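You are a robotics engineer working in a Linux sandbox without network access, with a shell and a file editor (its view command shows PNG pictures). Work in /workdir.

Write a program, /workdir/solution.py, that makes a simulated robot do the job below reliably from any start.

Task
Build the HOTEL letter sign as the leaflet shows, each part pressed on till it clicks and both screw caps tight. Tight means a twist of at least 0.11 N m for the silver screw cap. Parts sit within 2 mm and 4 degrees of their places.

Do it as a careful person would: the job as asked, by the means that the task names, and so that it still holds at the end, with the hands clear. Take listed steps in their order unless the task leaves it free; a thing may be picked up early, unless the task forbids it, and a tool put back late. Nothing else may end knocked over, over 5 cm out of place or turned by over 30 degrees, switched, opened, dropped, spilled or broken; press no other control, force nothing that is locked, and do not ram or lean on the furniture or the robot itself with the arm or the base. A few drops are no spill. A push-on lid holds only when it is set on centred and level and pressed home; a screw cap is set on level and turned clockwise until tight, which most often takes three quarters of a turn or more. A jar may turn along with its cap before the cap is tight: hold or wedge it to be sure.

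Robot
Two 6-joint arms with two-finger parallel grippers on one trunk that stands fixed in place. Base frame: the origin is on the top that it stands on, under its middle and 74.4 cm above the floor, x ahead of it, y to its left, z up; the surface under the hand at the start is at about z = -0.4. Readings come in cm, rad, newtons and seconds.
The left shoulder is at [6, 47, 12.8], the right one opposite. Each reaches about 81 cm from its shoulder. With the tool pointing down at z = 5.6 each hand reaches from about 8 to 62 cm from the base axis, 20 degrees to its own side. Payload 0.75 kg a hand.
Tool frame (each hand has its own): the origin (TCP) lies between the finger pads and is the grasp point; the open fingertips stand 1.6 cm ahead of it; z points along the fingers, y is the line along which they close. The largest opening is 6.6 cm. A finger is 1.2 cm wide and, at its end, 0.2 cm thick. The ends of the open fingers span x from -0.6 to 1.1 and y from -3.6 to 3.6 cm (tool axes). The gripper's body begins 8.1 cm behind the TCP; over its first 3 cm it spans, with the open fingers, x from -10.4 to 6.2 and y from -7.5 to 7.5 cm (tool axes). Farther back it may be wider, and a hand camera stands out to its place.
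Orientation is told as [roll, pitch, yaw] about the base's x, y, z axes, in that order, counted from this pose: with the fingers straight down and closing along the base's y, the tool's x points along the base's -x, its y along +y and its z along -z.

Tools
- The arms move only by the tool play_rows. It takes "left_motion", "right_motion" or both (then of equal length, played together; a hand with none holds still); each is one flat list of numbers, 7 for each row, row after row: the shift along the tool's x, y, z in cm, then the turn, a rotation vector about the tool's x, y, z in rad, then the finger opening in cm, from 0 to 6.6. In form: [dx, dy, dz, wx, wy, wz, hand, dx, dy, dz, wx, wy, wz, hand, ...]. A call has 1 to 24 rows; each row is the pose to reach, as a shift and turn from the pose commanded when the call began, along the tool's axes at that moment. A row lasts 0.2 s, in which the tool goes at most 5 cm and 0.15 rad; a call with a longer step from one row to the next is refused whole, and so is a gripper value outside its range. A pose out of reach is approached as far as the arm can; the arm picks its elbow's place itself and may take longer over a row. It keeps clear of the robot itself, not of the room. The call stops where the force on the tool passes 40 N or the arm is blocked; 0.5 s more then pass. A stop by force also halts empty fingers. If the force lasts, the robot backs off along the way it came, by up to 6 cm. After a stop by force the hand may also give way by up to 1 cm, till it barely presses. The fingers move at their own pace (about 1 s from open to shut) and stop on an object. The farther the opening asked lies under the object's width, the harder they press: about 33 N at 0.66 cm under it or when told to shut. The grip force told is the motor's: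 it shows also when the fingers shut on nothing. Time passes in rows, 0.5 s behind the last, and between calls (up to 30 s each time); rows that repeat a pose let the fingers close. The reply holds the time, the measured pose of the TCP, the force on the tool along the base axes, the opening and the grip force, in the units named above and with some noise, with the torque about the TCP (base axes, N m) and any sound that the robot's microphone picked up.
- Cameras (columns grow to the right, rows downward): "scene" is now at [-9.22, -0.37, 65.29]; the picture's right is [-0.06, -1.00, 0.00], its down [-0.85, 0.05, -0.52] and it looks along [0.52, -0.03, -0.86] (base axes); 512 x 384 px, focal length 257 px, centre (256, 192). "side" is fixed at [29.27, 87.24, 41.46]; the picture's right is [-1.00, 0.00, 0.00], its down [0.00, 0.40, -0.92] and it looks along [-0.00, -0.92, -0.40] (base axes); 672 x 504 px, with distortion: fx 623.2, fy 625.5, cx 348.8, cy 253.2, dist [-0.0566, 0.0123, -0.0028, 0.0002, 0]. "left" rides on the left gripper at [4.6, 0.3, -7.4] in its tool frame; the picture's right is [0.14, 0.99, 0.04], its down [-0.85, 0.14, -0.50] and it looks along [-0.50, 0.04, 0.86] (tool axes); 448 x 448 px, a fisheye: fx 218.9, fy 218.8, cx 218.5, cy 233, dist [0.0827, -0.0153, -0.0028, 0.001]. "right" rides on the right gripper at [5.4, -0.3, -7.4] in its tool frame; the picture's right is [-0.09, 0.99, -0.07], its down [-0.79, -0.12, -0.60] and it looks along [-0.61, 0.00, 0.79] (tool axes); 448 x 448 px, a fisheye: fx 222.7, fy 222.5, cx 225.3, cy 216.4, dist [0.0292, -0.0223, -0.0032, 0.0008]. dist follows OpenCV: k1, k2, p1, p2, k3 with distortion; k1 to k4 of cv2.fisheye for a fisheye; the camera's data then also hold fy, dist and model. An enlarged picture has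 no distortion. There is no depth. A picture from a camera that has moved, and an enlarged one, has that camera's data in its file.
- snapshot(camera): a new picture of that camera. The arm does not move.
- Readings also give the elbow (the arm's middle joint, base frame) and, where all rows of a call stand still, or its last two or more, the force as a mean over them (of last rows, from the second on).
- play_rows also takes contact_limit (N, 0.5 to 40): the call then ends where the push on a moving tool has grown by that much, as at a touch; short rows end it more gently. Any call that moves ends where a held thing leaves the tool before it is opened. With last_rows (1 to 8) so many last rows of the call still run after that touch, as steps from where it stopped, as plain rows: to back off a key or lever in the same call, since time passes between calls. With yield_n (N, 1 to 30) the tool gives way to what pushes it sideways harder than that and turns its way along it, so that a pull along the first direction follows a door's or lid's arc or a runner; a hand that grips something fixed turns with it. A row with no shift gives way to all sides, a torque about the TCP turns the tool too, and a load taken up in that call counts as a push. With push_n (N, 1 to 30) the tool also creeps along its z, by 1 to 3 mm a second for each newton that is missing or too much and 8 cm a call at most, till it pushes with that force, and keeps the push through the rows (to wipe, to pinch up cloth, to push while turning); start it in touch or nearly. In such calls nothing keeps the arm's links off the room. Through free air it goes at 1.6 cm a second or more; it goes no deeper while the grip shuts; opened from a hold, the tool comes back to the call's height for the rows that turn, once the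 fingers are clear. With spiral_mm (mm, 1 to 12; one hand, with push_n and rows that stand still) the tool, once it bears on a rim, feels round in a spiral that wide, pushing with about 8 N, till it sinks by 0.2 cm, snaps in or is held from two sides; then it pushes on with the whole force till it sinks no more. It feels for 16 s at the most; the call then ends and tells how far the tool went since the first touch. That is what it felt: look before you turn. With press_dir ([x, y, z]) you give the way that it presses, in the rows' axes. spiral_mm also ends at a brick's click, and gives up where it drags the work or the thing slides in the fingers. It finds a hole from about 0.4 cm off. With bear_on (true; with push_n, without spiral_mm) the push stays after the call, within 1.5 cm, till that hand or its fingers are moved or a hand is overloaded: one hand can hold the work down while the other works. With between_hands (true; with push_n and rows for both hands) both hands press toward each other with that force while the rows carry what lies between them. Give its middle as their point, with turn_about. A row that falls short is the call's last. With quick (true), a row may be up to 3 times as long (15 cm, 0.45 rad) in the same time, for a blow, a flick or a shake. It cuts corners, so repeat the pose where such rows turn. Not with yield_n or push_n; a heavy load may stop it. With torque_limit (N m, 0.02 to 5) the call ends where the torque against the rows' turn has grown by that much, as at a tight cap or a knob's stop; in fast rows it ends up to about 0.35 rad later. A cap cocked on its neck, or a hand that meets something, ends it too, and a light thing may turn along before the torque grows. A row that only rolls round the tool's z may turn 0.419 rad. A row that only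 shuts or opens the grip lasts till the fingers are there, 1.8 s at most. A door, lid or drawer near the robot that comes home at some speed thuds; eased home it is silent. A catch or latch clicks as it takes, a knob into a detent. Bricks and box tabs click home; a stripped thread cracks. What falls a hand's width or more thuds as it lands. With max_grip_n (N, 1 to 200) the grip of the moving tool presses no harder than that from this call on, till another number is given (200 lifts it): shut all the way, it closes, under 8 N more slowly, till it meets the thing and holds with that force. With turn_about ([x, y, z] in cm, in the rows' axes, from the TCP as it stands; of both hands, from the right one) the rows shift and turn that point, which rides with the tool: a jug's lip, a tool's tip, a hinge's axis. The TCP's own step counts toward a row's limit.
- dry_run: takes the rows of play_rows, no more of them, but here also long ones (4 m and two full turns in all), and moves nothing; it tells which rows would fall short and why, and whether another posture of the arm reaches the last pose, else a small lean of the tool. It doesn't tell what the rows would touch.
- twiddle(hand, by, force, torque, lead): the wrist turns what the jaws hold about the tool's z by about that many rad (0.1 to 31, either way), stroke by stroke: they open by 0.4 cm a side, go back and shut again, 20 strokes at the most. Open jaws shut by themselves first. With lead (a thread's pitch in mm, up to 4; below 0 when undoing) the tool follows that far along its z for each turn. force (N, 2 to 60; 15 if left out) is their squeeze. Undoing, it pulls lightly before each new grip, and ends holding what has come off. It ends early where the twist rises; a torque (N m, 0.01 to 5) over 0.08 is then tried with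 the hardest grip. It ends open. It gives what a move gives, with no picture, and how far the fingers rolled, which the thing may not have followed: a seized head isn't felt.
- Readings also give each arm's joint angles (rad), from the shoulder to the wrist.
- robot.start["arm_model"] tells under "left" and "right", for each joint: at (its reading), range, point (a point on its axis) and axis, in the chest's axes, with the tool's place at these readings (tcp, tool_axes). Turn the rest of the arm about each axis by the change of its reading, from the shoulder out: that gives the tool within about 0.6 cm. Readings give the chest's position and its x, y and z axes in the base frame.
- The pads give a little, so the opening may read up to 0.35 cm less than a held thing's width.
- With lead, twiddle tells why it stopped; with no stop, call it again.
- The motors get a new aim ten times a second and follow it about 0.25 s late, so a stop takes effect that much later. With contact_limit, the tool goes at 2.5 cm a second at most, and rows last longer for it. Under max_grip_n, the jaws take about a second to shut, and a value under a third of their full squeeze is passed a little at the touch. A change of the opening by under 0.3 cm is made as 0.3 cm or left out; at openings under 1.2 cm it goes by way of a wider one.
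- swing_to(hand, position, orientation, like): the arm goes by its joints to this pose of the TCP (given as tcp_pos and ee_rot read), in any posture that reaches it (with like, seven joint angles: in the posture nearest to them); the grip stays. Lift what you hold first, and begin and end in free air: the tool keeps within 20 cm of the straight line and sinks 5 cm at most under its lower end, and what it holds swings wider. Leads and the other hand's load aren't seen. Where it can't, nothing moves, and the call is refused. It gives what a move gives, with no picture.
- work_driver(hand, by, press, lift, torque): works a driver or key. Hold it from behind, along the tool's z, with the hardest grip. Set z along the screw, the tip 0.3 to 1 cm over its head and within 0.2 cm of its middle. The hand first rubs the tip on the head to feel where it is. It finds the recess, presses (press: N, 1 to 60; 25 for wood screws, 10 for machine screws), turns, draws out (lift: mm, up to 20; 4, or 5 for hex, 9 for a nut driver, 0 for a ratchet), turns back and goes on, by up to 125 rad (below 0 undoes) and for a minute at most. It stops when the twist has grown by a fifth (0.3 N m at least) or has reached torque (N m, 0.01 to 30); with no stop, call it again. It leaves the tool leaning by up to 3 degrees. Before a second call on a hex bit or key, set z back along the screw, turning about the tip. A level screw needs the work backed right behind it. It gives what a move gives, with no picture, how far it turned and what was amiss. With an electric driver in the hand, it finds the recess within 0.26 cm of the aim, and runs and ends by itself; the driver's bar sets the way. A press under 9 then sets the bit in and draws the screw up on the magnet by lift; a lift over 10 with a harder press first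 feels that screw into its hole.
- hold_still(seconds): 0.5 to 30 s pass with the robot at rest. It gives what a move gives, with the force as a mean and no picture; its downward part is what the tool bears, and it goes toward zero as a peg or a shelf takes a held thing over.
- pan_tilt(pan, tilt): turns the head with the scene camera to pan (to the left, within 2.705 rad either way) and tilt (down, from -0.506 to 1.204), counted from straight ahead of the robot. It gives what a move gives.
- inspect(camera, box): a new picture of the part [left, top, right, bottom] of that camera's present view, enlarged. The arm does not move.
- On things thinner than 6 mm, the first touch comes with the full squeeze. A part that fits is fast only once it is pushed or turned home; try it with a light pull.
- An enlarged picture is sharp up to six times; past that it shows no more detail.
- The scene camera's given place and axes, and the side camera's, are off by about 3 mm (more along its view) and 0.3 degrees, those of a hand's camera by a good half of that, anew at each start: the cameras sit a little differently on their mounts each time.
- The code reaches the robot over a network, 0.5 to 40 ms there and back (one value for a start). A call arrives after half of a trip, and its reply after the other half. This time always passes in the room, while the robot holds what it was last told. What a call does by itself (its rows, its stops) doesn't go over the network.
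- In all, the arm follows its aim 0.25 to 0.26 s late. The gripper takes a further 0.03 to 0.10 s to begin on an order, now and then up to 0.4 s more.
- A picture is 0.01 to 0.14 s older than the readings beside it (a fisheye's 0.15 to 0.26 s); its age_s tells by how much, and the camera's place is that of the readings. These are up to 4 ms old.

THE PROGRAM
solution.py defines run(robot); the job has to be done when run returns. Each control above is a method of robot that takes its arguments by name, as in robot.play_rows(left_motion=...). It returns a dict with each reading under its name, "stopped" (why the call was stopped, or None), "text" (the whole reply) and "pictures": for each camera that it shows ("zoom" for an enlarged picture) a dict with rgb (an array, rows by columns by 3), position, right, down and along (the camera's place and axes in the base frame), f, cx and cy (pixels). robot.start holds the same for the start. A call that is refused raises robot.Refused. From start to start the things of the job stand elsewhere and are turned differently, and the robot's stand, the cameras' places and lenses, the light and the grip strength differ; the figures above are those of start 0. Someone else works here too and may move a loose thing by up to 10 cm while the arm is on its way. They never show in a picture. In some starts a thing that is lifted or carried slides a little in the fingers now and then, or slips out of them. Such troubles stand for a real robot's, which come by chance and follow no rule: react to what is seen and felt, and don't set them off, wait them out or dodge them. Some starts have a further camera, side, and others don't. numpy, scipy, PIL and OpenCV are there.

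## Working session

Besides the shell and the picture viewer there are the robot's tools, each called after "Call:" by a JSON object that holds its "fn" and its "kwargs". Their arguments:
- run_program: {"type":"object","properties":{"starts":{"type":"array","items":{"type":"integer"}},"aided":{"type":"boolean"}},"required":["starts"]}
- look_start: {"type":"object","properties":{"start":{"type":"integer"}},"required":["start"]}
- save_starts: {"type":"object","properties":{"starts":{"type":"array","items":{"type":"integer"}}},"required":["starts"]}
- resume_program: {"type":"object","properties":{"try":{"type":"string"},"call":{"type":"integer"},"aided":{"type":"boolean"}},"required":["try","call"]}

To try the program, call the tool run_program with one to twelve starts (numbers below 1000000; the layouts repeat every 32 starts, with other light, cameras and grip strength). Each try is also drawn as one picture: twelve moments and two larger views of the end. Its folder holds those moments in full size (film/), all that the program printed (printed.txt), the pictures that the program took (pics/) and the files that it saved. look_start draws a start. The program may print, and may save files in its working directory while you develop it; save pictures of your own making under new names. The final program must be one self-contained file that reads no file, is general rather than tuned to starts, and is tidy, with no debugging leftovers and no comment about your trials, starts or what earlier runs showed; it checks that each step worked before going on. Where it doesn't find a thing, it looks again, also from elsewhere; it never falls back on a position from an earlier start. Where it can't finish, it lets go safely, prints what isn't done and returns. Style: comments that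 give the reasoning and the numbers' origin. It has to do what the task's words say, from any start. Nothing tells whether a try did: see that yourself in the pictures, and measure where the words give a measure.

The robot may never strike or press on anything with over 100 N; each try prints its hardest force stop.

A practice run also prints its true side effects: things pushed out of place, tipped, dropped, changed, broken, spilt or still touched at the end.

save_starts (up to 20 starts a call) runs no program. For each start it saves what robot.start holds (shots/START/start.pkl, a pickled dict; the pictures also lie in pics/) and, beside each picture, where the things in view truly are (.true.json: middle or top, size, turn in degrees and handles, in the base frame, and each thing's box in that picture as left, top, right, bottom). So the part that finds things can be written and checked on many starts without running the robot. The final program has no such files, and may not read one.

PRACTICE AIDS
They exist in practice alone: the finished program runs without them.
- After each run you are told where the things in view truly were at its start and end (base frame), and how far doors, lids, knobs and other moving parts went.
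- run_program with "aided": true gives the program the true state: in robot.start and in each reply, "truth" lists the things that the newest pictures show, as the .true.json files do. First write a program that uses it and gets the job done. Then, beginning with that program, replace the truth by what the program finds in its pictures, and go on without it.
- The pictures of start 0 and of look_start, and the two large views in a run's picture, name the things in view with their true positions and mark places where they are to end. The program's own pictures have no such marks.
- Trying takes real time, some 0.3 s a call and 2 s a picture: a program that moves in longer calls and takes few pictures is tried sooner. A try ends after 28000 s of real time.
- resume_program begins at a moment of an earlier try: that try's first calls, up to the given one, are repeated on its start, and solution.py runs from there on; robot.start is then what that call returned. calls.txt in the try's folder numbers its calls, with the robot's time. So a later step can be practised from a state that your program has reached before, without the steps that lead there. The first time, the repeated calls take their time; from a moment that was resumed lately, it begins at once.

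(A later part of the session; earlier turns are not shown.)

```bash
cd /workdir && cat src/h_plan.py src/j_run.py
```

```text
# --------------------------------------------------------------------------
# Planning grasps. A part that no single grasp brings to its seat, because it
# lies on its side or on the other arm's half, is set down and taken anew.
# --------------------------------------------------------------------------

SLACK = 0.8                                        # how much wider than the part the fingers open
REGRASP_COST = 2.5                                 # on the scale of Grasps.costs
EARLY_RELEASE = 0.35                               # a brick let go this far from upright rights itself


def seats_of(bench, kind, i):
    """Where the i-th part of a kind belongs: all poses that look alike."""
    s, base = SIZE, bench.plate
    if kind == "face":
        base = next(part for part in bench.seated if (part.kind, part.letter) == ("block", LETTERS[i]))
    place = dict(module=(slot_x(i), s["row_y"], s["module_z"] / 2 - s["slot_z"]),
                 block=((i - 2) * s["pitch"], s["row_y"], s["block_z"] / 2),
                 face=(0, 0, (s["block_z"] + s["face_z"]) / 2),
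                 bar=(0, s["groove_y"], s["bar_z"] / 2 - s["groove_z"]),
                 cap=((2 * i - 1) * s["stud_x"], s["stud_y"], s["cap_z"] / 2))[kind]
    ways = 8 if kind == "cap" else 1 if kind in ("block", "face") and LETTERS[i] in "TEL" else 2
    return [base.T @ flat(*np.multiply(place, bench.scale), np.pi * (2 * k / ways + (kind == "bar") / 2))
            for k in range(ways)]


def pinches(kind, letter):
    """Pairs of faces to grip: the middle's x and y, the direction between them, their distance."""
    s, (X, Y, Z) = SIZE, np.eye(3)
    if kind == "cap":
        return [(0, 0, x * X + y * Y, 2 * s["cap_r"]) for x, y in circle(0, 0, 1, 18)[:9]]
    if kind == "module":
        return ([(0, 0, Y, 2 * s["module_y"]), (0, 0, Z, s["module_z"])]
                + [(0, y, X, 2 * s["module_x"]) for y in (-1.1, 0, 1.1)])
    if kind == "bar":
        return [(0, y, way, width) for y in (-6.2, -2.2, 2.2, 6.2)
                for way, width in ((X, 2 * s["bar_x"]), (Z, s["bar_z"]))]
    stem, beam, wide = s["stem"], s["beam"], 2 * s["letter_x"]
    x, y = (wide - stem) / 2, s["letter_y"] - beam / 2
    return dict(
        H=[(0, k, X, wide) for k in (-y, 0, y)] + [(j, k, X, stem) for j in (-x, x) for k in (-2.5, 2.5)]
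        + [(0, 0, Y, beam)],
        O=[(0, k, X, wide) for k in (-1.6, 0, 1.6)] + [(j, 0, X, stem) for j in (-x, x)]
        + [(0, k, Y, beam) for k in (-y, y)],
        T=[(0, 0, X, stem), (0, -2.5, X, stem), (0, y, X, wide), (-2.2, y, Y, beam), (2.2, y, Y, beam)],
        E=[((s["e_beam"] - wide / 2) / 2, 0, X, s["e_beam"] + wide / 2), (0, y, X, wide), (0, -y, X, wide)]
        + [(0.7, k, Y, beam) for k in (-y, 0, y)],
        L=[(-x, -0.4, X, stem), (-x, 2.5, X, stem), (0, -y, X, wide), (0.7, -y, Y, beam)])[letter]


@functools.lru_cache(None)
class Grasps:
    """All ways to hold a shape: each pinch, from all round its closing axis, at two depths."""

    # How far the fingertips reach past the part's middle. They have to stay
    # some 3 mm above what the part lies on or sinks into.
    DEPTHS = dict(module=(-0.1, -0.28), block=(0.1, -0.45), face=(0.15, 0.0), bar=(0.05, -0.15),
                  cap=(0.1, -0.2))

    def __init__(self, shape, kind, letter, scale):
        # A cap is to be turned, so it is held near the tool's axis.
        tip, rows = TIP - (0.1 * (kind == "cap"), 0, 0), []
        for x, y, way, width in pinches(kind, letter):
            middle, width = scale * np.array([x, y, 0]), scale * width
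            ends, rest = hand_points(width + SLACK)
            first = -UP if way[2] == 0 else np.cross(way, (0, 1, 0))
            for angle, closing, (shallow, depth) in itertools.product(
                    np.radians(np.arange(0, 360, 10)), (way, -way), enumerate(self.DEPTHS[kind])):
                ahead = apply(pose(turn=angle * way), first)
                G = pose(middle + depth * ahead, np.c_[np.cross(closing, ahead), closing, ahead]) @ pose(-tip)
                room = shape.distance(apply(G, ends)).min()
                if room > 0.1 and shape.distance(apply(G, rest)).min() > 1:
                    out_of_view = apply(inv(G), shape.corners)[:, 0].max() > 8.5
                    rows.append((G, width, norm(middle), 0.3 * (shallow + out_of_view) + ramp(room, 0.3, 0.1),
                                 apply(G, ends), apply(G, rest)))
        self.kind = kind
        self.poses, self.widths, self.offsets, self.flaws, self.ends, self.rest = map(np.array, zip(*rows))

    def costs(self, T, relief, arms, seating=False):
        """How awkward each arm and grasp is with the part at T; infinite if impossible."""
        tools = T @ self.poses
        lean = np.arccos(np.clip(-tools[:, 2, 2], -1, 1))
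        costs, some = np.full((len(arms), len(tools)), np.inf), lean < 1.2
        for cost, arm in zip(costs, arms):
            cost[some] = arm.chain.strain(tools[some])
            for shunned in arm.shunned:
                cost += 1.5 * ramp(norm(((tools - shunned) * [6, 6, 6, 1]).reshape(-1, 16)), 8, 3)
        some = np.isfinite(costs).any(0)
        ends, rest = apply(T, self.ends[some]), apply(T, self.rest[some])
        blocked = (relief.headroom(ends, 0.125) < 0.2) | (relief.headroom(rest, 1.25) < 0.6)
        costs[:, some] += (np.where(blocked, np.inf, 0) + 0.6 * (relief.headroom(ends, 0.375) < 0.2)
                           + ramp(relief.headroom(rest, 2.5), 2.5, 0.5))
        if seating:
            # A leaning hand is pushed aside as it bears down; a part held off its
            # middle tips, and a module held by its ends rolls.
            costs += 50 * lean ** 2 + 0.45 * self.offsets + (self.kind == "module") * (self.widths > 3)
            costs[:, (lean > 0.1) & (self.kind == "cap")] = np.inf
        return costs + self.flaws + 1.5 * lean ** 2 + 0.15 * self.offsets


def stable_turns(shape):
    """The ways a shape can stand, each with its height as a multiple of its footing."""
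    for side in SIDES:
        corners = apply(side, shape.corners)
        foot = corners[corners[:, 2] < corners[:, 2].min() + 0.01]
        footing = min(foot[:, :2].max(0).min(), -foot[:, :2].min(0).max())
        if -foot[0, 2] < 9 * footing:
            yield side, -foot[0, 2] / footing


def free_places(part, relief, level):
    """Poses on flat, free ground, mostly between the arms, with a cost for tall ones."""
    rng, places = np.random.default_rng(0), []
    ways = list(stable_turns(part.shape))
    for side, tallness in ways[:1] if tilt_of(part.T) < 0.7 else ways:
        half = abs(apply(side, part.shape.corners)).max(0)
        patch = np.mgrid[-1:1:12j, -1:1:12j, 0:1].reshape(3, -1).T * (half + 0.6)
        found = []
        for x, y, yaw in rng.uniform((8, -1, -np.pi), (50, 1, np.pi), (3000, 3)):
            T = flat(x, 10 * y + 25 * y ** 5, 0, yaw)
            heights = relief.under(apply(T, patch))
            if np.ptp(heights) < 0.05 and heights[0] < level + 1.5:
                found.append((raised(T, heights[0] + half[2]) @ side, 8 * ramp(tallness, 1.5, 3)))
                if len(found) == (200 if tilt_of(part.T) < 0.7 else 70):
                    break
        places += found
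    return places


Move = collections.namedtuple("Move", "part arm grasp width target last cost")


def opening_for(move, relief):
    """An opening that leaves the fingers as much room on their outside as on their inside."""
    slack = SLACK
    while slack < 1.8:
        ends = apply(move.grasp, hand_points(move.width + 2 * slack - 0.4)[0])
        if (move.part.shape.distance(ends).min() < 0.1
                or relief.headroom(apply(move.part.T, ends), 0.125) < 0.15):
            break
        slack += 0.2
    return min(move.width + slack, WIDEST)


def pressing_pose(arm, part, seat, scale):
    """The upright hand with its fingertips on top of a seated part: strain, pose, opening."""
    # The two tips press on either side of the part's middle, clear of a block's pegs.
    # Even on a module they are apart: pressed 2 mm off its middle, it tips and doesn't click.
    x = SIZE["letter_x"] - SIZE["stem"] / 2
    spots = dict(H=((-x, 0), (x, 0)), O=((-x, 0), (x, 0)), E=((-x, 0), (1.05, 0)), L=((-1.4, 1.9), (0.85, -2.85)))
    a, b = scale * np.array(spots.get(part.letter, ((-0.27, 0), (0.27, 0))))
    top = seat @ flat(*(a + b) / 2, part.shape.half[2], np.arctan2(*(b - a)[::-1]))
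    poses = np.array([top @ pose(turn=spun("z", yaw) @ DOWN) @ pose(-TIP) for yaw in (-np.pi / 2, np.pi / 2)])
    strain = arm.chain.strain(poses)
    return strain.min(), poses[strain.argmin()], norm(b - a)


def seating_costs(bench, arms, part, seats, relief):
    """For each seat pose, arm and grasp. The arm has to be able to press there, too."""
    grasps = Grasps(part.shape, part.kind, part.letter, bench.scale)
    strain = [[2 * pressing_pose(arm, part, seats[0], bench.scale)[0]] for arm in arms]
    return np.array([grasps.costs(T, relief, arms, True) for T in seats]) + strain


def direct_cost(bench, arms, part, seats):
    grasps, relief = Grasps(part.shape, part.kind, part.letter, bench.scale), bench.relief(part)
    return (grasps.costs(part.T, relief, arms) + seating_costs(bench, arms, part, seats, relief)).min()


def plan(bench, arms, part, seats, take=None):
    """The first move, if any, on a part's cheapest way to its seat or, with no seat, aside."""
    grasps, relief = Grasps(part.shape, part.kind, part.letter, bench.scale), bench.relief(part)
    take = grasps.costs(part.T, relief, arms) if take is None else take
    if seats:
        targets, onward = list(seats), seating_costs(bench, arms, part, seats, relief)
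    else:
        targets = [T for T, tall in free_places(part, relief, bench.level) if not tall
                   and bench.plate.distance(T[:3, 3]) > 4 and norm((T - part.T)[:3, 3]) > 8]
        # Chance has a say, so that a part doesn't go to and fro between two bad places.
        onward = np.reshape([grasps.costs(T, relief, arms) + np.random.rand() for T in targets],
                            (-1, *take.shape))
    if not targets:
        return []
    if seats and (take + onward).min() > REGRASP_COST:
        puts, retakes = [], []
        for T, extra in free_places(part, relief, bench.level):
            retake = grasps.costs(T, relief, arms)
            rolls = part.kind == "module" and abs(T[2, 2]) > 0.9 > abs(part.T[2, 2]) + 0.2
            for angle in (0, -EARLY_RELEASE, EARLY_RELEASE) if rolls else (0,):
                early = T @ pose(turn=(0, angle, 0))
                targets.append(raised(early, 0.25 * bool(angle) - relief.headroom(apply(early, part.shape.corners))))
                puts.append(grasps.costs(targets[-1], relief, arms) + 0.4 if angle else retake)
                retakes.append(retake + extra + REGRASP_COST)
        finish = onward
        for _ in range(3 if puts else 0):
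            rest = (np.array(retakes) + onward.min(0)).min((1, 2), keepdims=True)
            onward = np.vstack([finish, puts + rest])
    total = take + onward
    k, a, g = np.unravel_index(total.argmin(), total.shape)
    if np.isfinite(total[k, a, g]):
        return [Move(part, arms[a], grasps.poses[g], grasps.widths[g], targets[k], k < len(seats), total.min())]
    return []


def plan_hand_over(bench, arms, part, seats):
    """The two moves that roll a bar by a quarter turn: one hand passes it to the other,
    each leaning 45 degrees to its own side. One hand alone can't lean far enough."""
    grasps, relief = Grasps(part.shape, part.kind, part.letter, bench.scale), bench.relief(part)
    take, by_end, options = grasps.costs(part.T, relief, arms), grasps.offsets > 4, []
    for x, yaw, quarters in itertools.product((34, 42), (-np.pi / 2, np.pi / 2), range(4)):
        T = rolled(flat(x, 0, 0, yaw), quarters + 0.5)
        T = raised(T, 3 - relief.headroom(part.at(T).points(), 2.5))
        there = grasps.costs(T, relief, arms)
        there[np.outer((1, -1), (T @ grasps.poses)[:, 1, 2]) > -0.6] = np.inf
        for a, arm in enumerate(arms):
            # One hand holds an end, if possible the first. The second doesn't come from underneath.
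            first = take[a] + there[a] + 3 * ~by_end
            g = first.argmin()
            second = np.where((by_end != by_end[g]) & (grasps.poses[:, 2, 2] < 0.5), there, np.inf)
            second[a] = np.inf
            options.append((Move(part, arm, grasps.poses[g], grasps.widths[g], T, False,
                                 first[g] + second.min()), second))
    first, second = min(options, key=lambda option: option[0].cost)
    if not np.isfinite(first.cost):
        return []
    then = plan(bench, arms, part, seats, second) or plan(bench, arms, part, [], second)
    return then and [first, *then]


def in_the_way(bench, arms, part):
    """The loose parts that the hand would come near in taking a part, by the easiest grasp first."""
    grasps = Grasps(part.shape, part.kind, part.letter, bench.scale)
    costs = grasps.costs(part.T, Relief(bench.floor, bench.sign()), arms).min(0)
    for g in np.argsort(costs)[:np.isfinite(costs).sum()]:
        hand = apply(part.T, np.vstack([grasps.ends[g], grasps.rest[g]]))
        gaps = {other: other.distance(hand).min() for other in bench.loose}
        yield from (other for other in sorted(gaps, key=gaps.get) if gaps[other] < 1.5)


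def next_moves(bench, arms, part, seats):
    """The moves up to the next letting go; none if there is no way."""
    if part.kind == "bar" and seats:
        # Its top and its bottom look alike: until a press has told, either may be the top.
        ways = [rolled(part.T, quarters) for quarters in ((0,) if part.tops[0] else (0, 2))]
        for part.T in sorted(ways, key=tilt_of):
            moves = (plan if tilt_of(part.T) < np.pi / 4 else plan_hand_over)(bench, arms, part, seats)
            if moves:
                break
    else:
        moves = plan(bench, arms, part, seats)
    if not moves:
        # A part that is hemmed in is moved aside, or else what is in the way.
        for other in dict.fromkeys([part, *in_the_way(bench, arms, part)]):
            moves = moves or plan(bench, arms, other, [])
    return moves


# --------------------------------------------------------------------------
# The job
# --------------------------------------------------------------------------

# The leaflet's steps after the first (the plate lies in its stops): which parts, and how many.
STEPS = dict(module=5, block=5, face=5, bar=1, cap=2)
# A part takes two to five actions, an upside-down bar ten. After so many in vain, the job is given up.
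PATIENCE = 50


class Job:
    """Decides what to do next from what is known, so it can go on after any mishap."""

    def __init__(self, robot):
        self.robot = Listener(robot)
        self.arms = [Arm(self.robot, "left"), Arm(self.robot, "right")]
        self.bench = self.camera = self.fitter = None
        # In turn, so that a false find (a lamp mirrored in the plate) doesn't keep it from the others.
        self.lookouts = itertools.cycle(itertools.product(self.arms, ((42, 32), (24, 40), (38, 10), (15, 12))))

    def open_seats(self):
        done = [(part.kind, part.seat) for part in self.bench.seated if part.fast] if self.bench else []
        return [(kind, i) for kind in STEPS for i in range(STEPS[kind]) if (kind, i) not in done]

    def begin(self):
        """Clears the view, and finds the plate and the parts."""
        for arm in self.arms:
            arm.swing(arm.chain.angles(arm.rest))
        for pan, tilt in ((0, 1.0), (0.2, 0.9), (-0.2, 1.1)):
            self.robot.pan_tilt(pan=pan, tilt=tilt)
            view = panorama(self.robot)
            plate = find_plate(view)
            if plate:
                self.bench, self.camera = Bench(view, *plate), view.T
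                self.bench.search(view)
                self.fitter = Fitter(self.robot, self.arms, self.bench)
                return
        raise Mishap("the plate is nowhere to be seen")

    def survey(self):
        self.fitter.use(None)
        view = panorama(self.robot)
        view.T = self.camera
        self.bench.review(view)
        self.bench.search(view)

    def look_around(self):
        """Looks for missing parts again, and then with the hand cameras from all over the bench."""
        bench = self.bench
        self.survey()
        for _ in range(8):
            if bench.missing():
                arm, (x, y) = next(self.lookouts)
                self.fitter.use(arm)
                spot = (x, y * np.sign(arm.chain.shoulder[1]), bench.level + 14)
                arm.travel(pose(spot, DOWN), bench.relief(), WIDEST)
                bench.search(arm.look(bench.things() + [bench.mat]))
        if bench.missing():
            bench.refuted.clear()
            raise Mishap("a part is nowhere to be seen")

    def recover(self):
        """Sets down what is held, draws the arms in and looks over the bench anew."""
        fitter = self.fitter
        if not fitter:
            return
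        if fitter.arm:
            fitter.arm.shunned.append(fitter.arm.T)
        # Unless seen to be gone, what has come loose is under the uppermost part next to the hand.
        uppermost = {(part.kind == "bar", part.seat): part for part in self.bench.seated
                     if part.fast and part.kind != "cap"}
        tips = np.array([apply(arm.T, TIP) for arm in self.arms])
        for part in sorted(uppermost.values(), key=lambda part: part.distance(tips).min())[:self.robot.pops]:
            part.fast, part.was_fast, part.doubts = False, True, 0
        self.robot.pops = 0
        for arm in sorted(self.arms, key=lambda arm: arm.held is not None):
            if arm.held or norm((arm.T - arm.rest)[:3, 3]) > 5:
                fitter.arm = arm
                if arm.stops > 2:
                    # Its own way out is barred again and again, so the robot is to find one.
                    arm.stops = 0
                    arm.swing(arm.chain.angles(arm.rest))
                if arm.held in self.bench.loose and arm.width > 0.5:
                    arm.go([raised(arm.T, 2)])
                    arm.swing(arm.q)
                    fitter.put_away()
                else:
                    arm.release()
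                    arm.swing(arm.q)
                fitter.use(None)
        self.survey()

    def choose(self):
        """The next part and its seat, from the pairing that needs the fewest regrasps."""
        bench, kind = self.bench, self.open_seats()[0][0]
        numbers = [i for other, i in self.open_seats() if other == kind]
        parts = [part for part in bench.loose if part.kind == kind]
        costs = np.full((len(parts), len(numbers)), 100.0)
        for (j, part), (k, i) in itertools.product(enumerate(parts), enumerate(numbers)):
            if part.letter in ("", LETTERS[i]):
                costs[j, k] = min(4, direct_cost(bench, self.arms, part, seats_of(bench, kind, i)))
        j, k = min(zip(*linear_sum_assignment(costs)), key=lambda pair: costs[pair])
        return parts[j], numbers[k]

    def move(self, part, number=None):
        """Brings a part one move nearer to the seat with that number or, with none, out of the way."""
        bench, fitter = self.bench, self.fitter
        moves = next_moves(bench, self.arms, part, [] if number is None else seats_of(bench, part.kind, number))
        if not moves:
            bench.refute(part)
            raise Mishap("there is no way to grasp the " + part.kind)
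        if not fitter.take(moves[0]):
            return
        move = moves[-1]
        if len(moves) > 1:
            fitter.hand_over(moves[0].target, move)
        if move.last:
            self.robot.clicks = 0
            fitter.insert(move.target)
            part.T, part.seat, part.was_fast, part.doubts = move.target, number, False, 0
            bench.loose.remove(part)
            bench.seated.append(part)
            if part.kind != "cap":
                move.arm.release()
        else:
            fitter.carry(raised(move.target, 2))
            fitter.check_hold()
            fitter.set_down(move.target)

    def fasten(self, parts):
        """Makes the last of these seated parts fast; any others lie under it."""
        robot, fitter, part = self.robot, self.fitter, parts[-1]
        home = robot.clicks >= len(parts) and part.kind != "cap"
        if not home and (part.doubts >= 2 or robot.clicks < len(parts) - 1):
            self.bench.unseat(part)
            if part.kind != "bar" or not part.bottomed:
                raise Mishap("the part has to come out again")
            # Down on the groove's floor with no click: it is upside down.
            part.T, part.tops = rolled(part.T, 2), np.array([1, -1, -1, -1])
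        elif part.kind == "cap":
            home = fitter.screw_on(part)
        elif not home:
            fitter.press_home(part, len(parts))
            home = robot.clicks >= len(parts)
            if not home and part.doubts >= 2 and part.bottomed and part.was_fast:
                home = fitter.stands_out(part) < 0.07
            seen = fitter.seen_in_seat(part) if home and part.kind == "block" else None
            if seen is not None:
                # A block may sit a degree askew, which is more than its face's play.
                part.T = moved(part.T, gap(part.T, seen) * [1, 1, 0, 0, 0, 1])
        if home:
            robot.clicks = 0
            for part in parts:
                part.fast = True
            for arm in self.arms:
                arm.shunned.clear()
            if not self.open_seats():
                self.survey()

    def advance(self):
        """Does the next thing that the first open step needs."""
        bench = self.bench
        if not bench:
            return self.begin()
        for arm in self.arms:
            if not arm.calibrated:
                self.fitter.calibrate(arm)
        unfastened = [part for part in bench.seated if not part.fast]
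        unfastened = [part for part in unfastened if part.kind != "cap"] or unfastened
        if unfastened:
            part, number = unfastened[-1], unfastened[-1].seat
        elif any(part.kind == self.open_seats()[0][0] for part in bench.loose):
            part, number = self.choose()
        else:
            return self.look_around()
        in_place = part.at(seats_of(bench, part.kind, number)[0])
        for other in bench.loose:
            if other is not part and in_place.distance(other.points()).min() < (0.5 if unfastened else 1):
                return self.move(other)
        return self.fasten(unfastened) if unfastened else self.move(part, number)


def run(robot):
    job, trouble = Job(robot), False
    actions = collections.Counter()
    while max(actions.values(), default=0) < PATIENCE + 5:
        still_open = len(job.open_seats())
        actions[still_open] += 1
        try:
            if trouble:
                job.recover()
                trouble = False
            if still_open and actions[still_open] <= PATIENCE:
                job.advance()
            else:
                if job.fitter:
                    job.fitter.use(None)
                break
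        except Mishap as mishap:
            print("Trying anew:", mishap)
            trouble = True
    todo = [f"{kind} {i + 1}" for kind, i in job.open_seats()]
    print("Not done: " + ", ".join(todo) if todo else "The sign is built.")
```

```bash
cd /workdir && cat src/f_survey.py src/g_bench.py
```

```text
# --------------------------------------------------------------------------
# Finding things with the scene camera
# --------------------------------------------------------------------------

TABLE_Z = -0.4                                     # roughly, as the task gives it
MAT_Z = 0.8                                        # the wooden mat's thickness
BENCH = np.array([(68, 60, 3), (68, -56, 3), (4, 36, 0), (4, -36, 0), (30, 66, 0), (30, -60, 0)])
SIDES = [pose(turn=np.pi / 2 * np.array(quarters)) for quarters in  # the six ways to lie
         ((0, 0, 0), (0, 1, 0), (1, 0, 0), (0, -1, 0), (-1, 0, 0), (2, 0, 0))]


def panorama(robot):
    """Enlarged pictures of the whole bench, joined to one of about 15 px/cm."""
    whole = View(robot.snapshot(camera="scene")["pictures"]["scene"])
    size = np.array(whole.rgb.shape[1::-1])
    tile = size / min(6, 1150 / whole.f[0])
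    corners = np.clip(whole.project(BENCH), 0, size)
    low, high = corners.min(0), corners.max(0)
    lefts, tops = (np.linspace(low[k], high[k] - tile[k], int(np.ceil((high - low)[k] / tile[k])))
                   for k in (0, 1))
    return joined([robot.inspect(camera="scene", box=[x, y, x + tile[0], y + tile[1]])
                   ["pictures"]["zoom"] for y in tops for x in lefts])


def joined(tiles):
    """The tiles share their camera and differ only in where its axis meets them."""
    centres = np.array([(tile["cx"], tile["cy"]) for tile in tiles])
    shifts = centres.max(0) - centres
    size = np.int32(shifts.max(0) + np.shape(tiles[0]["rgb"])[1::-1])
    total = 0
    for tile, shift in zip(tiles, shifts):
        rgb = np.asarray(tile["rgb"], np.float32)
        total = total + cv2.warpAffine(np.dstack([rgb, np.ones_like(rgb[..., 0])]),
                                       np.c_[np.eye(2), shift], size)
    view = View(dict(tiles[0], cx=centres[:, 0].max(), cy=centres[:, 1].max(),
                     rgb=total[..., :3] / np.maximum(total[..., 3:], 1e-6)))
    view.usable = cv2.erode(np.uint8(total[..., 3] > 0.5), np.ones((5, 5)), borderValue=0)
    return view


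def find_plate(view):
    """The plate's pose and the kit's scale, or None. Also levels the view by the plate."""
    r, g, b = cv2.split(cv2.GaussianBlur(view.rgb, (0, 0), 1))
    blue = np.uint8((b > 1.25 * r) & (b > 1.15 * g))
    outlines = cv2.findContours(blue, cv2.RETR_EXTERNAL, cv2.CHAIN_APPROX_NONE)[0]
    if not outlines:
        return None
    top = TABLE_Z + MAT_Z + SIZE["plate_z"]
    rim = view.on_level(max(outlines, key=cv2.contourArea)[:, 0], top)
    (x, y), (a, b), angle = cv2.minAreaRect(np.float32(rim[:, :2]))
    # One picture can't tell a small plate from a far one, so a plate of medium
    # size is fitted at the distance where it looks right, and then slid along
    # the line of sight, and scaled, until it lies on the mat.
    eye = view.T[:3, 3]
    middle = eye + ((x, y, top) - eye) * (2 * SIZE["plate_x"] + 0.3) / max(a, b)
    yaw = np.radians(angle if a > b else angle + 90)
    shape, fits = plate_shape().done(), []
    for turn in (0, np.pi):
        plate = Body(shape, flat(*middle, yaw + turn))
        plate.T = fit_body(view, plate, [], spread((0.3, 0.3, 0.8), 0.005, view.T)).T
        fits.append(fit_body(view, plate, [], spread(0.3, 0.01)))
    fit = max(fits, key=lambda f: f.score)
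    if fit.score < 0.7:
        return None
    view.T = levelled(fit.T) @ inv(fit.T) @ view.T
    eye = view.T[:3, 3]
    scale = (top - eye[2]) / (fit.T[2, 3] - eye[2])
    return flat(*(eye + scale * (fit.T[:3, 3] - eye)), yaw_of(fit.T)), scale


def surroundings(plate, scale):
    """Boxes round the table, the wall behind it, the leaflet, the head's pole and the arms' feet."""
    def solid(T, *sides):
        return Body(Shape(1).box(*sides).done(), T, "room")
    table = raised(plate, -(SIZE["plate_z"] + SIZE["mat_z"]) * scale)
    leaflet = plate @ pose((0, SIZE["leaflet_y"] * scale, -1.3), (-SIZE["leaflet_lean"], 0, 0))
    x = SIZE["leaflet_x"] * scale
    things = [solid(table, -120, 120, -60, 80, -5, 0), solid(table, -120, 120, 45, 80, 0, 38),
              solid(leaflet, -x, x, 0, 8, -5, 31),
              solid(pose(), -6, 5.5, -5.5, 5.5, -2, 3), solid(pose(), -12, 2.5, -3, 3, 0, 20)]
    # A foot is a thin octagon, 20 cm across, with a turret of 14 cm on it. The
    # shoulder above that always turns its narrow side to the hand.
    for side, (x, y) in itertools.product((-47, 47), ((10.2, 4.6), (7.4, 7.4), (4.6, 10.2))):
        things += [solid(pose((6, side, 0)), *np.multiply((-x, x, -y, y), share), -2, top)
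                   for share, top in ((1, 0.4), (0.68, 8), (0.35, 18))]
    return things


def tints(rgb, grey):
    """How much (0 to 1) colours look like each kind of part, given the table's grey.

    In logarithms, green over blue is 0.2 to 0.4 on the mat and above 0.65 on a
    face; red over green is above 0.8 on the bar; red over blue is about 0.5 on
    the mat, -0.5 on the plate, and near 0 on what is white, grey or silver.
    """
    r, g, b = np.moveaxis(np.log((rgb + 10) / (grey + 10)), -1, 0)
    red, plain = ramp(r - g, 0.45, 0.7), ramp(np.maximum(abs(r - b - 0.03), abs(r - g)), 0.38, 0.2)
    yellow = ramp(g - b, 0.42, 0.6) * (1 - red)
    wood = (r > b) * (1 - red - yellow)            # which a cap mirrors
    return dict(bar=red, face=yellow, block=plain, module=np.maximum(plain, 0.5 * yellow),
                cap=np.maximum(plain, 0.6 * wood))


def resting_turns(kind, letter, usual):
    """Orientations to try: on the faces a part is laid out on, or on the others."""
    # Of the letters, only an L has another outline when it lies upside down.
    first, then, step = dict(module=((0, 1, 3), (2,), 10), bar=((0,), (1,), 2), cap=((0,), (1,), 180 if usual else 12)
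                             ).get(kind, ((0,), range(1, 5 + (letter == "L")), 6))
    yaws = np.radians(np.arange(0, 360 if letter in ("T", "E", "L") else 180, step))
    return [flat(0, 0, 0, yaw) @ SIDES[i] for i in (first if usual else then) for yaw in yaws]


class Survey:
    """Searches a panorama for parts: first coarsely in a view from straight above."""

    DENSITY, TILE, MARGIN = 5, 70, 56              # px/cm; px; px, for half a bar

    def __init__(self, view, mat, level, grey):
        self.view, self.mat, self.level = view, mat, level
        eye = view.T[:3, 3]
        # 70 x 140 cm of the table, and the margin.
        size = np.array([10, 5]) * self.TILE + 2 * self.MARGIN
        cx, cy = size / 2 + self.DENSITY * (np.array([4, 36]) - eye[1::-1])
        self.above = View(dict(rgb=np.zeros((1, 1, 3)), position=eye, right=(0, -1, 0),
                               down=(-1, 0, 0), along=-UP, cx=cx, cy=cy,
                               f=self.DENSITY * (eye[2] - level)))
        self.floor = self.above.on_level(np.stack(np.meshgrid(*map(np.arange, size)), -1), level)
        pixels = view.project(self.floor)
        rgb = view.sample(pixels, cv2.GaussianBlur(view.rgb, (0, 0), 1.0))
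        self.free = view.shows(pixels)
        self.field = edge_field(rgb, 0.5, 0.025)
        self.tints = tints(rgb, grey)

    def covers(self, points):
        """The parts are laid out on or by the mat. Under 8 px/cm, a module can't be told from clutter."""
        return (self.mat.distance(points) < 17) & (norm(points - self.view.T[:3, 3]) < self.view.f[0] / 8)

    def rule_out(self, bodies, supports=()):
        """Blanks what the bodies hide, their edges, and those of what a part may lie on."""
        edges = self.above.project(visible_edges(self.view, [*bodies, *supports], spacing=1)[0])
        for pixel in np.int32(edges.round()):
            cv2.circle(self.field, pixel, 2, 0, -1)
        points = self.floor[self.free] + 0.1 * UP
        self.free[self.free] = ~np.concatenate([hidden(self.view.T[:3, 3], part, bodies)
                                                for part in np.array_split(points, 20)])

    def clutter(self):
        """Where things lie that are too large for parts: over 3 cm wide and 90 cm2."""
        odd = (self.tints["block"] < 0.8) | (cv2.blur(norm(self.field), (11, 11)) > 0.3)
        odd &= self.free & (self.mat.distance(self.floor) > 1)
        odd = cv2.morphologyEx(np.uint8(odd), cv2.MORPH_OPEN, np.ones((3 * self.DENSITY,) * 2))
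        labels = cv2.connectedComponents(odd)[1]
        odd &= (np.bincount(labels.ravel()) > 90 * self.DENSITY ** 2)[labels]
        return cv2.dilate(odd, np.ones((7, 7)))

    def guesses(self, part, usual):
        """Poses at which the part's outline and colour fit, best first."""
        free = self.free & self.covers(self.floor)
        tint = np.where(free, self.tints[part.kind], 0.3).astype(np.float32)
        field = self.field * free[..., None]
        n, found = self.TILE, []
        yellow = cv2.dilate(np.float32(self.tints["face"] * free), np.ones((3, 3)))
        maps = np.stack([field[..., 0], field[..., 1], tint, yellow])
        windows = np.lib.stride_tricks.sliding_window_view(maps, (n, n), (1, 2))
        busy = (tint > 0.7) & (norm(field) > 0.15)
        turns = resting_turns(part.kind, part.letter, usual)
        for top, left in itertools.product(*(range(self.MARGIN, side - self.MARGIN, n)
                                             for side in tint.shape)):
            if busy[top - 10:top + n + 10, left - 10:left + n + 10].sum() < 10:
                continue
            middle = np.array([left, top]) + n // 2
            poses, scores = [], []
            for turn in turns:
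                height = self.level - apply(turn, part.shape.points)[:, 2].min()
                poses.append(pose(self.above.on_level(middle, height)) @ turn)
                layers, spots, weights = self._template(part.at(poses[-1]))
                spots = spots - n // 2
                scores.append(np.tensordot(weights, windows[layers, spots[:, 1], spots[:, 0]], 1))
            which, best = np.argmax(scores, 0), np.max(scores, 0)
            for row, column in np.argwhere(best == cv2.dilate(best, np.ones((9, 9)))):
                found.append((best[row, column], (left + column, top + row), poses[which[row, column]]))
        found.sort(key=lambda guess: -guess[0])
        kept = []
        for _, pixel, T in found[:120]:
            T = pose(self.above.on_level(pixel, T[2, 3]), T[:3, :3])
            if self.covers(T[:3, 3]) and all(norm(gap(T, other)) > 0.8 for other in kept):
                kept.append(T)
        return kept

    def _template(self, body):
        """Which of the maps to read where, and with what weight: edges, the body's
        colour, and LEDs, which are all that sets a module off from the grey table."""
        shape, R, points = body.shape, body.T[:3, :3], body.points()
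        front = np.einsum("nfi,ni->nf", shape.normals @ R.T, self.above.T[:3, 3] - points) > 0
        keep = np.flatnonzero((front[:, 0] != front[:, 1]) | front.all(1) & (shape.kinds == OUTER))
        keep = keep[np.linspace(0, len(keep) - 1, 60).astype(int)]
        pixels, along = in_picture(self.above, points[keep], unit(shape.tangents[keep] @ R.T))
        inside = self.above.project(apply(body.T, shape.core[:16]))
        leds = self.above.project(points[shape.kinds == PRINTED][::4])
        counts = [60, 60, len(inside), len(leds)]
        return (np.repeat(range(4), counts), np.int32(np.vstack([pixels, pixels, inside, leds]).round()),
                np.float32(np.r_[doubled(along).T.ravel() / 60, np.repeat([1 / len(inside), 0.08], counts[2:])]))


# --------------------------------------------------------------------------
# What is known about the bench
# --------------------------------------------------------------------------

KINDS = ("bar", "block", "face", "module", "cap")  # in the order of search: least mistakable first
KIT = ([("bar", "")] + [(kind, letter) for kind in ("block", "face") for letter in LETTERS]
       + [("module", "")] * 5 + [("cap", "")] * 2)


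def rolled(T, quarters):
    """A module's or bar's pose, turned about its long axis."""
    return T @ pose(turn=(0, quarters * np.pi / 2, 0))


def grey_patches(view, grey):
    """Places on the bench that look grey or white, and their colours."""
    points = Relief.points(0)[120:560:12, 120:1000:12]
    colours = view.sample(view.project(points))
    plain = tints(colours, grey)["block"] > 0.99
    return points[plain], colours[plain]


class Bench:
    """The plate, its surroundings, and the loose and the seated parts."""

    def __init__(self, view, plate, scale):
        self.scale, self.shapes = scale, kit_shapes(scale)
        self.plate = Body(self.shapes["plate", ""], plate, "plate")
        self.mat = Body(self.shapes["mat", ""], plate, "mat")
        self.room = surroundings(plate, scale)
        self.loose, self.seated, self.refuted = [], [], []
        self.level = plate[2, 3] - SIZE["plate_z"] * scale
        self.grey = np.median(view.sample(view.project(np.linspace((9, -30, 0), (9, 30, 0), 60))), 0)
        self.patches, self.colours = grey_patches(view, self.grey)
        self.floor = Relief(-9, [self.mat] + self.room).heights
        self.cluttered = 0
        survey = self.search(view, KINDS[:3])
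        pixels = survey.above.project(Relief.points(self.level))
        self.cluttered = survey.above.sample(pixels, survey.clutter())

    def sign(self, but=None):
        return [body for body in [self.plate] + self.seated if body is not but]

    def things(self, but=None):
        return self.sign(but) + [part for part in self.loose if part is not but]

    def relief(self, but=None):
        """What a hand has to clear. Other people's things are taken to be 4 cm high."""
        return Relief(self.floor + 4 * self.cluttered, self.things(but))

    def grey_in(self, view):
        """The table's grey as a view would show it: each camera has its own colour cast."""
        pixels = view.project(self.patches)
        pairs = np.array([view.sample(pixels), self.colours]) + 10
        new, old = pairs[:, view.shows(pixels) & (abs(pairs - 160) < 95).all((0, 2))]
        gain = np.median(unit(new / old), 0) if len(new) > 10 else np.ones(3)
        return (self.grey + 10) * gain / gain[1] - 10

    def missing(self):
        keys = list(KIT)
        for part in self.loose + self.seated:
            keys.remove((part.kind, part.letter))
        return keys

    def review(self, view):
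        """Checks in a new panorama where everything is, and forgets what isn't there."""
        fit = fit_body(view, self.plate, self.things(self.plate), spread((0.3, 0.3, 0.01), (1e-4, 1e-4, 0.01)))
        if fit.score > 0.7:
            for body in self.sign()[::-1]:
                body.T = fit.T @ inv(self.plate.T) @ body.T
        suspects = [part for part in self.seated if part.was_fast and not part.fast]
        if suspects or len(self.seated) == len(KIT):
            for part in [part for part in self.seated if self.is_gone(view, part)]:
                self.seated.remove(part)
                for suspect in suspects if part.fast else ():
                    suspect.fast = True
        found = [self.find_again(view, part) for part in self.loose]
        self.loose = apart([pair for pair in found if pair[1] > least_score(pair[0].kind)], 0)

    def is_gone(self, view, part):
        """Whether a part should show in its seat and doesn't; there it would score over 0.75."""
        others = self.things(part)
        return (len(own_edges(view, part, others)[0]) > 30
                and fit_body(view, part, others, spread(0.1, 0.02)).score < 0.6)

    def unseat(self, part):
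        self.seated.remove(part)
        self.loose.append(part)

    def find_again(self, view, part):
        """Like identify. A part left at its seat is more likely stuck in it than lying on it."""
        others = self.things(part)
        ground = Relief(self.floor, others)
        found, score = self.identify(view, part, others, ground)
        if part.seat is not None or score < least_score(part.kind) + 0.1:
            propped, better = self.identify(view, part, others, None)
            if better > score + (0.1 if part.seat is None else -0.05):
                # If a loose part seems to reach into the ground, it is nearer than it seems.
                sunk = ground.under(propped.points()).min() - propped.points()[:, 2].min()
                lift = view.rising(propped.T) * max(sunk, 0) * (part.seat is None)
                return propped.at(pose(lift) @ propped.T), better
        return found, score

    def search(self, view, kinds=KINDS):
        """Looks for the missing parts: lying as usual, then on other faces. Only then
        does it take doubtful finds, and last of all parts that are propped up."""
        survey = Survey(view, self.mat, self.level, self.grey_in(view))
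        found = collections.defaultdict(list)
        survey.rule_out(self.loose + self.room, self.sign() + [self.mat])
        survey.free &= Relief(self.cluttered, []).under(survey.floor) == 0
        for way, kind in itertools.product(("usual", "other", "doubtful", "propped"), kinds):
            least = least_score(kind) + 0.12 * (way in ("usual", "other"))
            while True:
                for key in dict.fromkeys(self.missing()):
                    if key[0] == kind and way != "doubtful":
                        found[kind] += self.try_guesses(survey, key, way)
                # An L is most of a T or an E, so a spot goes to the letter that fits best.
                known = len(self.loose)
                for part, score in sorted(found[kind], key=lambda pair: -pair[1]):
                    if (kind, part.letter) in self.missing():
                        self.loose += apart([(part, score)], least, self.loose)
                if len(self.loose) == known:
                    break
                survey.rule_out(self.loose[known:])
        return survey

    def try_guesses(self, survey, key, way):
        """Fits a part at the survey's guesses until it has enough sure finds. Gives (part, score) pairs."""
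        part, others, found = Body(self.shapes[key], None, *key), self.things(), []
        ground = None if way == "propped" else Relief(self.floor, others)
        tries = dict(module=100, cap=30).get(part.kind, 8) if ground else 8
        twins = [apply(body.T, body.shape.core) for body in others if (body.kind, body.letter) == key]
        for T in survey.guesses(part, way != "other")[:tries]:
            # Twice not there for the hand camera: something else looks like the part.
            if sum(other == key and norm(T[:3, 3] - spot) < 1.5 for other, spot in self.refuted) < 2:
                guess, score = self.identify(survey.view, part.at(T), others, ground)
                if part.letter and way == "usual" and 0.45 < score < 0.78:
                    guess, score = self.find_again(survey.view, guess)  # a mere corner may be on the mat
                # Odd poses have to fit better, and so do finds on top of other parts' edges.
                perched = guess.points()[:, 2].min() > self.plate.T[2, 3] + 0.5
                # A find that hides a known part of its kind is that part, taken to be nearer.
                if all(hidden(survey.view.T[:3, 3], core, [guess]).mean() < 0.4 for core in twins):
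                    found.append((guess, score - 0.1 * (way != "usual") - 0.1 * perched))
            if len(apart(found, 0.8, self.loose)) == self.missing().count(key) and part.letter not in ("T", "L"):
                break
        return found

    def refute(self, part):
        self.loose.remove(part)
        self.refuted.append(((part.kind, part.letter), part.T[:3, 3]))

    def identify(self, view, part, others, ground):
        """Fits a part near where it is thought to lie, on the ground if one is given, and
        settles which way up it is. Gives the part as found and a score from 0 to 1."""
        def fitted(T):
            if ground:
                return fit_resting(view, part.at(T), others, ground)
            # Propped up, its ends may be 5 mm off in any direction.
            levers = norm(part.shape.half * (1 - np.eye(3)))
            return fit_body(view, part.at(T), others, spread(0.25, np.minimum(0.25, 0.5 / levers), T))

        fit, tops = fitted(part.T), part.tops
        if part.kind == "bar":
            # In its groove it scores over 0.75, though a pose on the groove may look as good.
            groove = min((rolled(T, quarters) for T in seats_of(self, "bar", 0) for quarters in (0, 2)),
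                         key=lambda T: norm(gap(T, part.T)))
            sunk = fit_body(view, part.at(groove), others, spread(0.05, 0.003))
            other = fitted(rolled(fit.T, 1))
            if sunk.score > 0.72 and norm((groove - part.T)[:3, 3]) < 2:
                fit = sunk
            elif other.score > fit.score + 0.05 * tops[0]:
                fit, tops = other, np.zeros(4)
        if part.kind == "module":
            tops = seen_leds(view, part.at(fit.T), others, self.scale)
            # Unless seen otherwise, the LEDs are not underneath: that way it would rock.
            quarters = np.argmax(tops - [0.7 * (rolled(fit.T, k)[2, 2] < -0.7) for k in range(4)])
            if quarters:
                fit, tops = fitted(rolled(fit.T, quarters)), np.roll(tops, -quarters)
        part = part.at(fit.T)
        part.tops = tops
        core = apply(part.T, part.shape.core)
        pixels = view.project(core[~hidden(view.T[:3, 3], core, others)])
        tint = tints(view.sample(pixels[view.shows(pixels)]), self.grey_in(view))[part.kind]
        # From close by, edges tell more than colours do: the hand's shade is lit by the mat.
        coloured = max(ramp(tint.sum() / (len(tint) + 1), 0.2, 0.6), 0.8 * (norm((part.T - view.T)[:3, 3]) < 18))
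        # Any bundle of long lines fits most of a module's edges, but not its ends.
        return part, fit.score * coloured * ramp(fit.count, 5, 20) * ramp(fit.worst, 0.15, 0.5)


def least_score(kind):
    """Parts score over 0.8 and chance under 0.65, but a cap mirrors the ground and shows faintly."""
    return 0.55 if kind == "cap" else 0.68


def apart(found, least, known=()):
    """Of (part, score) pairs, the good parts that overlap no known or better one, best first."""
    parts = []
    for part, score in sorted(found, key=lambda pair: -pair[1]):
        points = np.vstack([part.points(), apply(part.T, part.shape.core)])
        if score > least and all(other.distance(points).min() > -0.2 for other in [*known, *parts]):
            parts.append(part)
    return parts


def seen_leds(view, module, others, scale):
    """Updates what is known of a module's faces. The LEDs are yellower than what is on
    either side of them: by 11 % at least even under glare, still by 5 % seen edge on."""
    eye, tops = view.T[:3, 3], module.tops.copy()
    spots = scale * np.array([(x, side * SIZE["led_y"] + y, SIZE["module_z"] / 2 + 0.06)
                              for side in (-1, 1) for y in (-0.6, -0.12, 0.12, 0.6)
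                              for x in (-0.15, 0, 0.15)])
    for k in range(4):
        T = rolled(module.T, k)
        points = apply(T, spots)
        pixels = view.project(points)
        clear = (view.shows(pixels) & ~hidden(eye, points, others)).reshape(2, -1).all(1)
        r, g, b = np.log(view.sample(pixels).reshape(2, 4, 3, 3).mean(2) + 10).T
        if clear.any():
            yellow = ([-0.5, 0.5, 0.5, -0.5] @ ((r + g) / 2 - b))[clear].min()
            facing = T[:3, 2] @ unit(eye - points.mean(0))
            if yellow > 0.035 + 0.025 * max(facing, 0):
                tops[k] += ramp(facing, -0.12, 0.2) * (1 - tops[k])
            else:
                tops[k] -= ramp(facing, 0, 0.3) * (1 + tops[k])
    return tops


def fit_resting(view, body, others, ground, shift=0.25, turn=0.07):
    """Fits a part that lies on something, level or tipped over an edge.

    A picture tells distance poorly, so the part is slid along the line of
    sight until it touches the ground.
    """
    def outline(T):
        # Shrunk a little, so that what merely stands beside it doesn't count.
        arms = body.shape.points[::2] @ T[:3, :3].T
        return arms - 0.2 * unit(arms * [1, 1, 0])

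    def grounded(T):
        ways = np.arange(-3, 6, 0.02)[:, None] * view.rising(T)
        points = T[:3, 3] + outline(T) + ways[:, None]
        return pose(ways[((ground.under(points) > points[..., 2]).sum(1) <= 1).argmax()]) @ T

    T = grounded(levelled(body.T))
    arms = outline(T)
    heights = ground.under(T[:3, 3] + arms)
    fit = fit_body(view, body.at(T), others, spread((shift, shift, 0.01), (0.003, 0.003, turn)))
    if np.ptp(heights) > 0.2:
        # It takes the slope that lets its centre of mass lie lowest; that is near its middle.
        slopes = np.mgrid[-0.6:0.61:0.03, -0.6:0.61:0.03].reshape(2, -1).T
        middle = (heights - arms[:, 2] - slopes @ arms[:, :2].T).max(1)
        # It looks the same if its points rise along the line of sight, which turns it as well.
        yaws = np.cross(arms, view.rising(T))[:, 2] @ arms[:, :2] / (arms[:, :2] ** 2).sum()
        yaw = yaws @ np.cross(gap(T, body.T)[3:], UP)[:2]
        for a, b in {tuple(slopes[np.argmin(middle + slopes @ arm[:2] * 0.3)]) for arm in arms[::9]}:
            if np.hypot(a, b) > 0.05:
                start = grounded(moved(T, np.r_[0, 0, 0, b, -a, yaw + yaws @ (a, b)]))
                tipped = fit_body(view, body.at(start), others, spread((shift, shift, 0.01), (0.05, 0.05, turn)))
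                tipped.score -= 0.02
                fit = max(fit, tipped, key=lambda f: f.score)
    fit.T = grounded(fit.T)
    return fit
```

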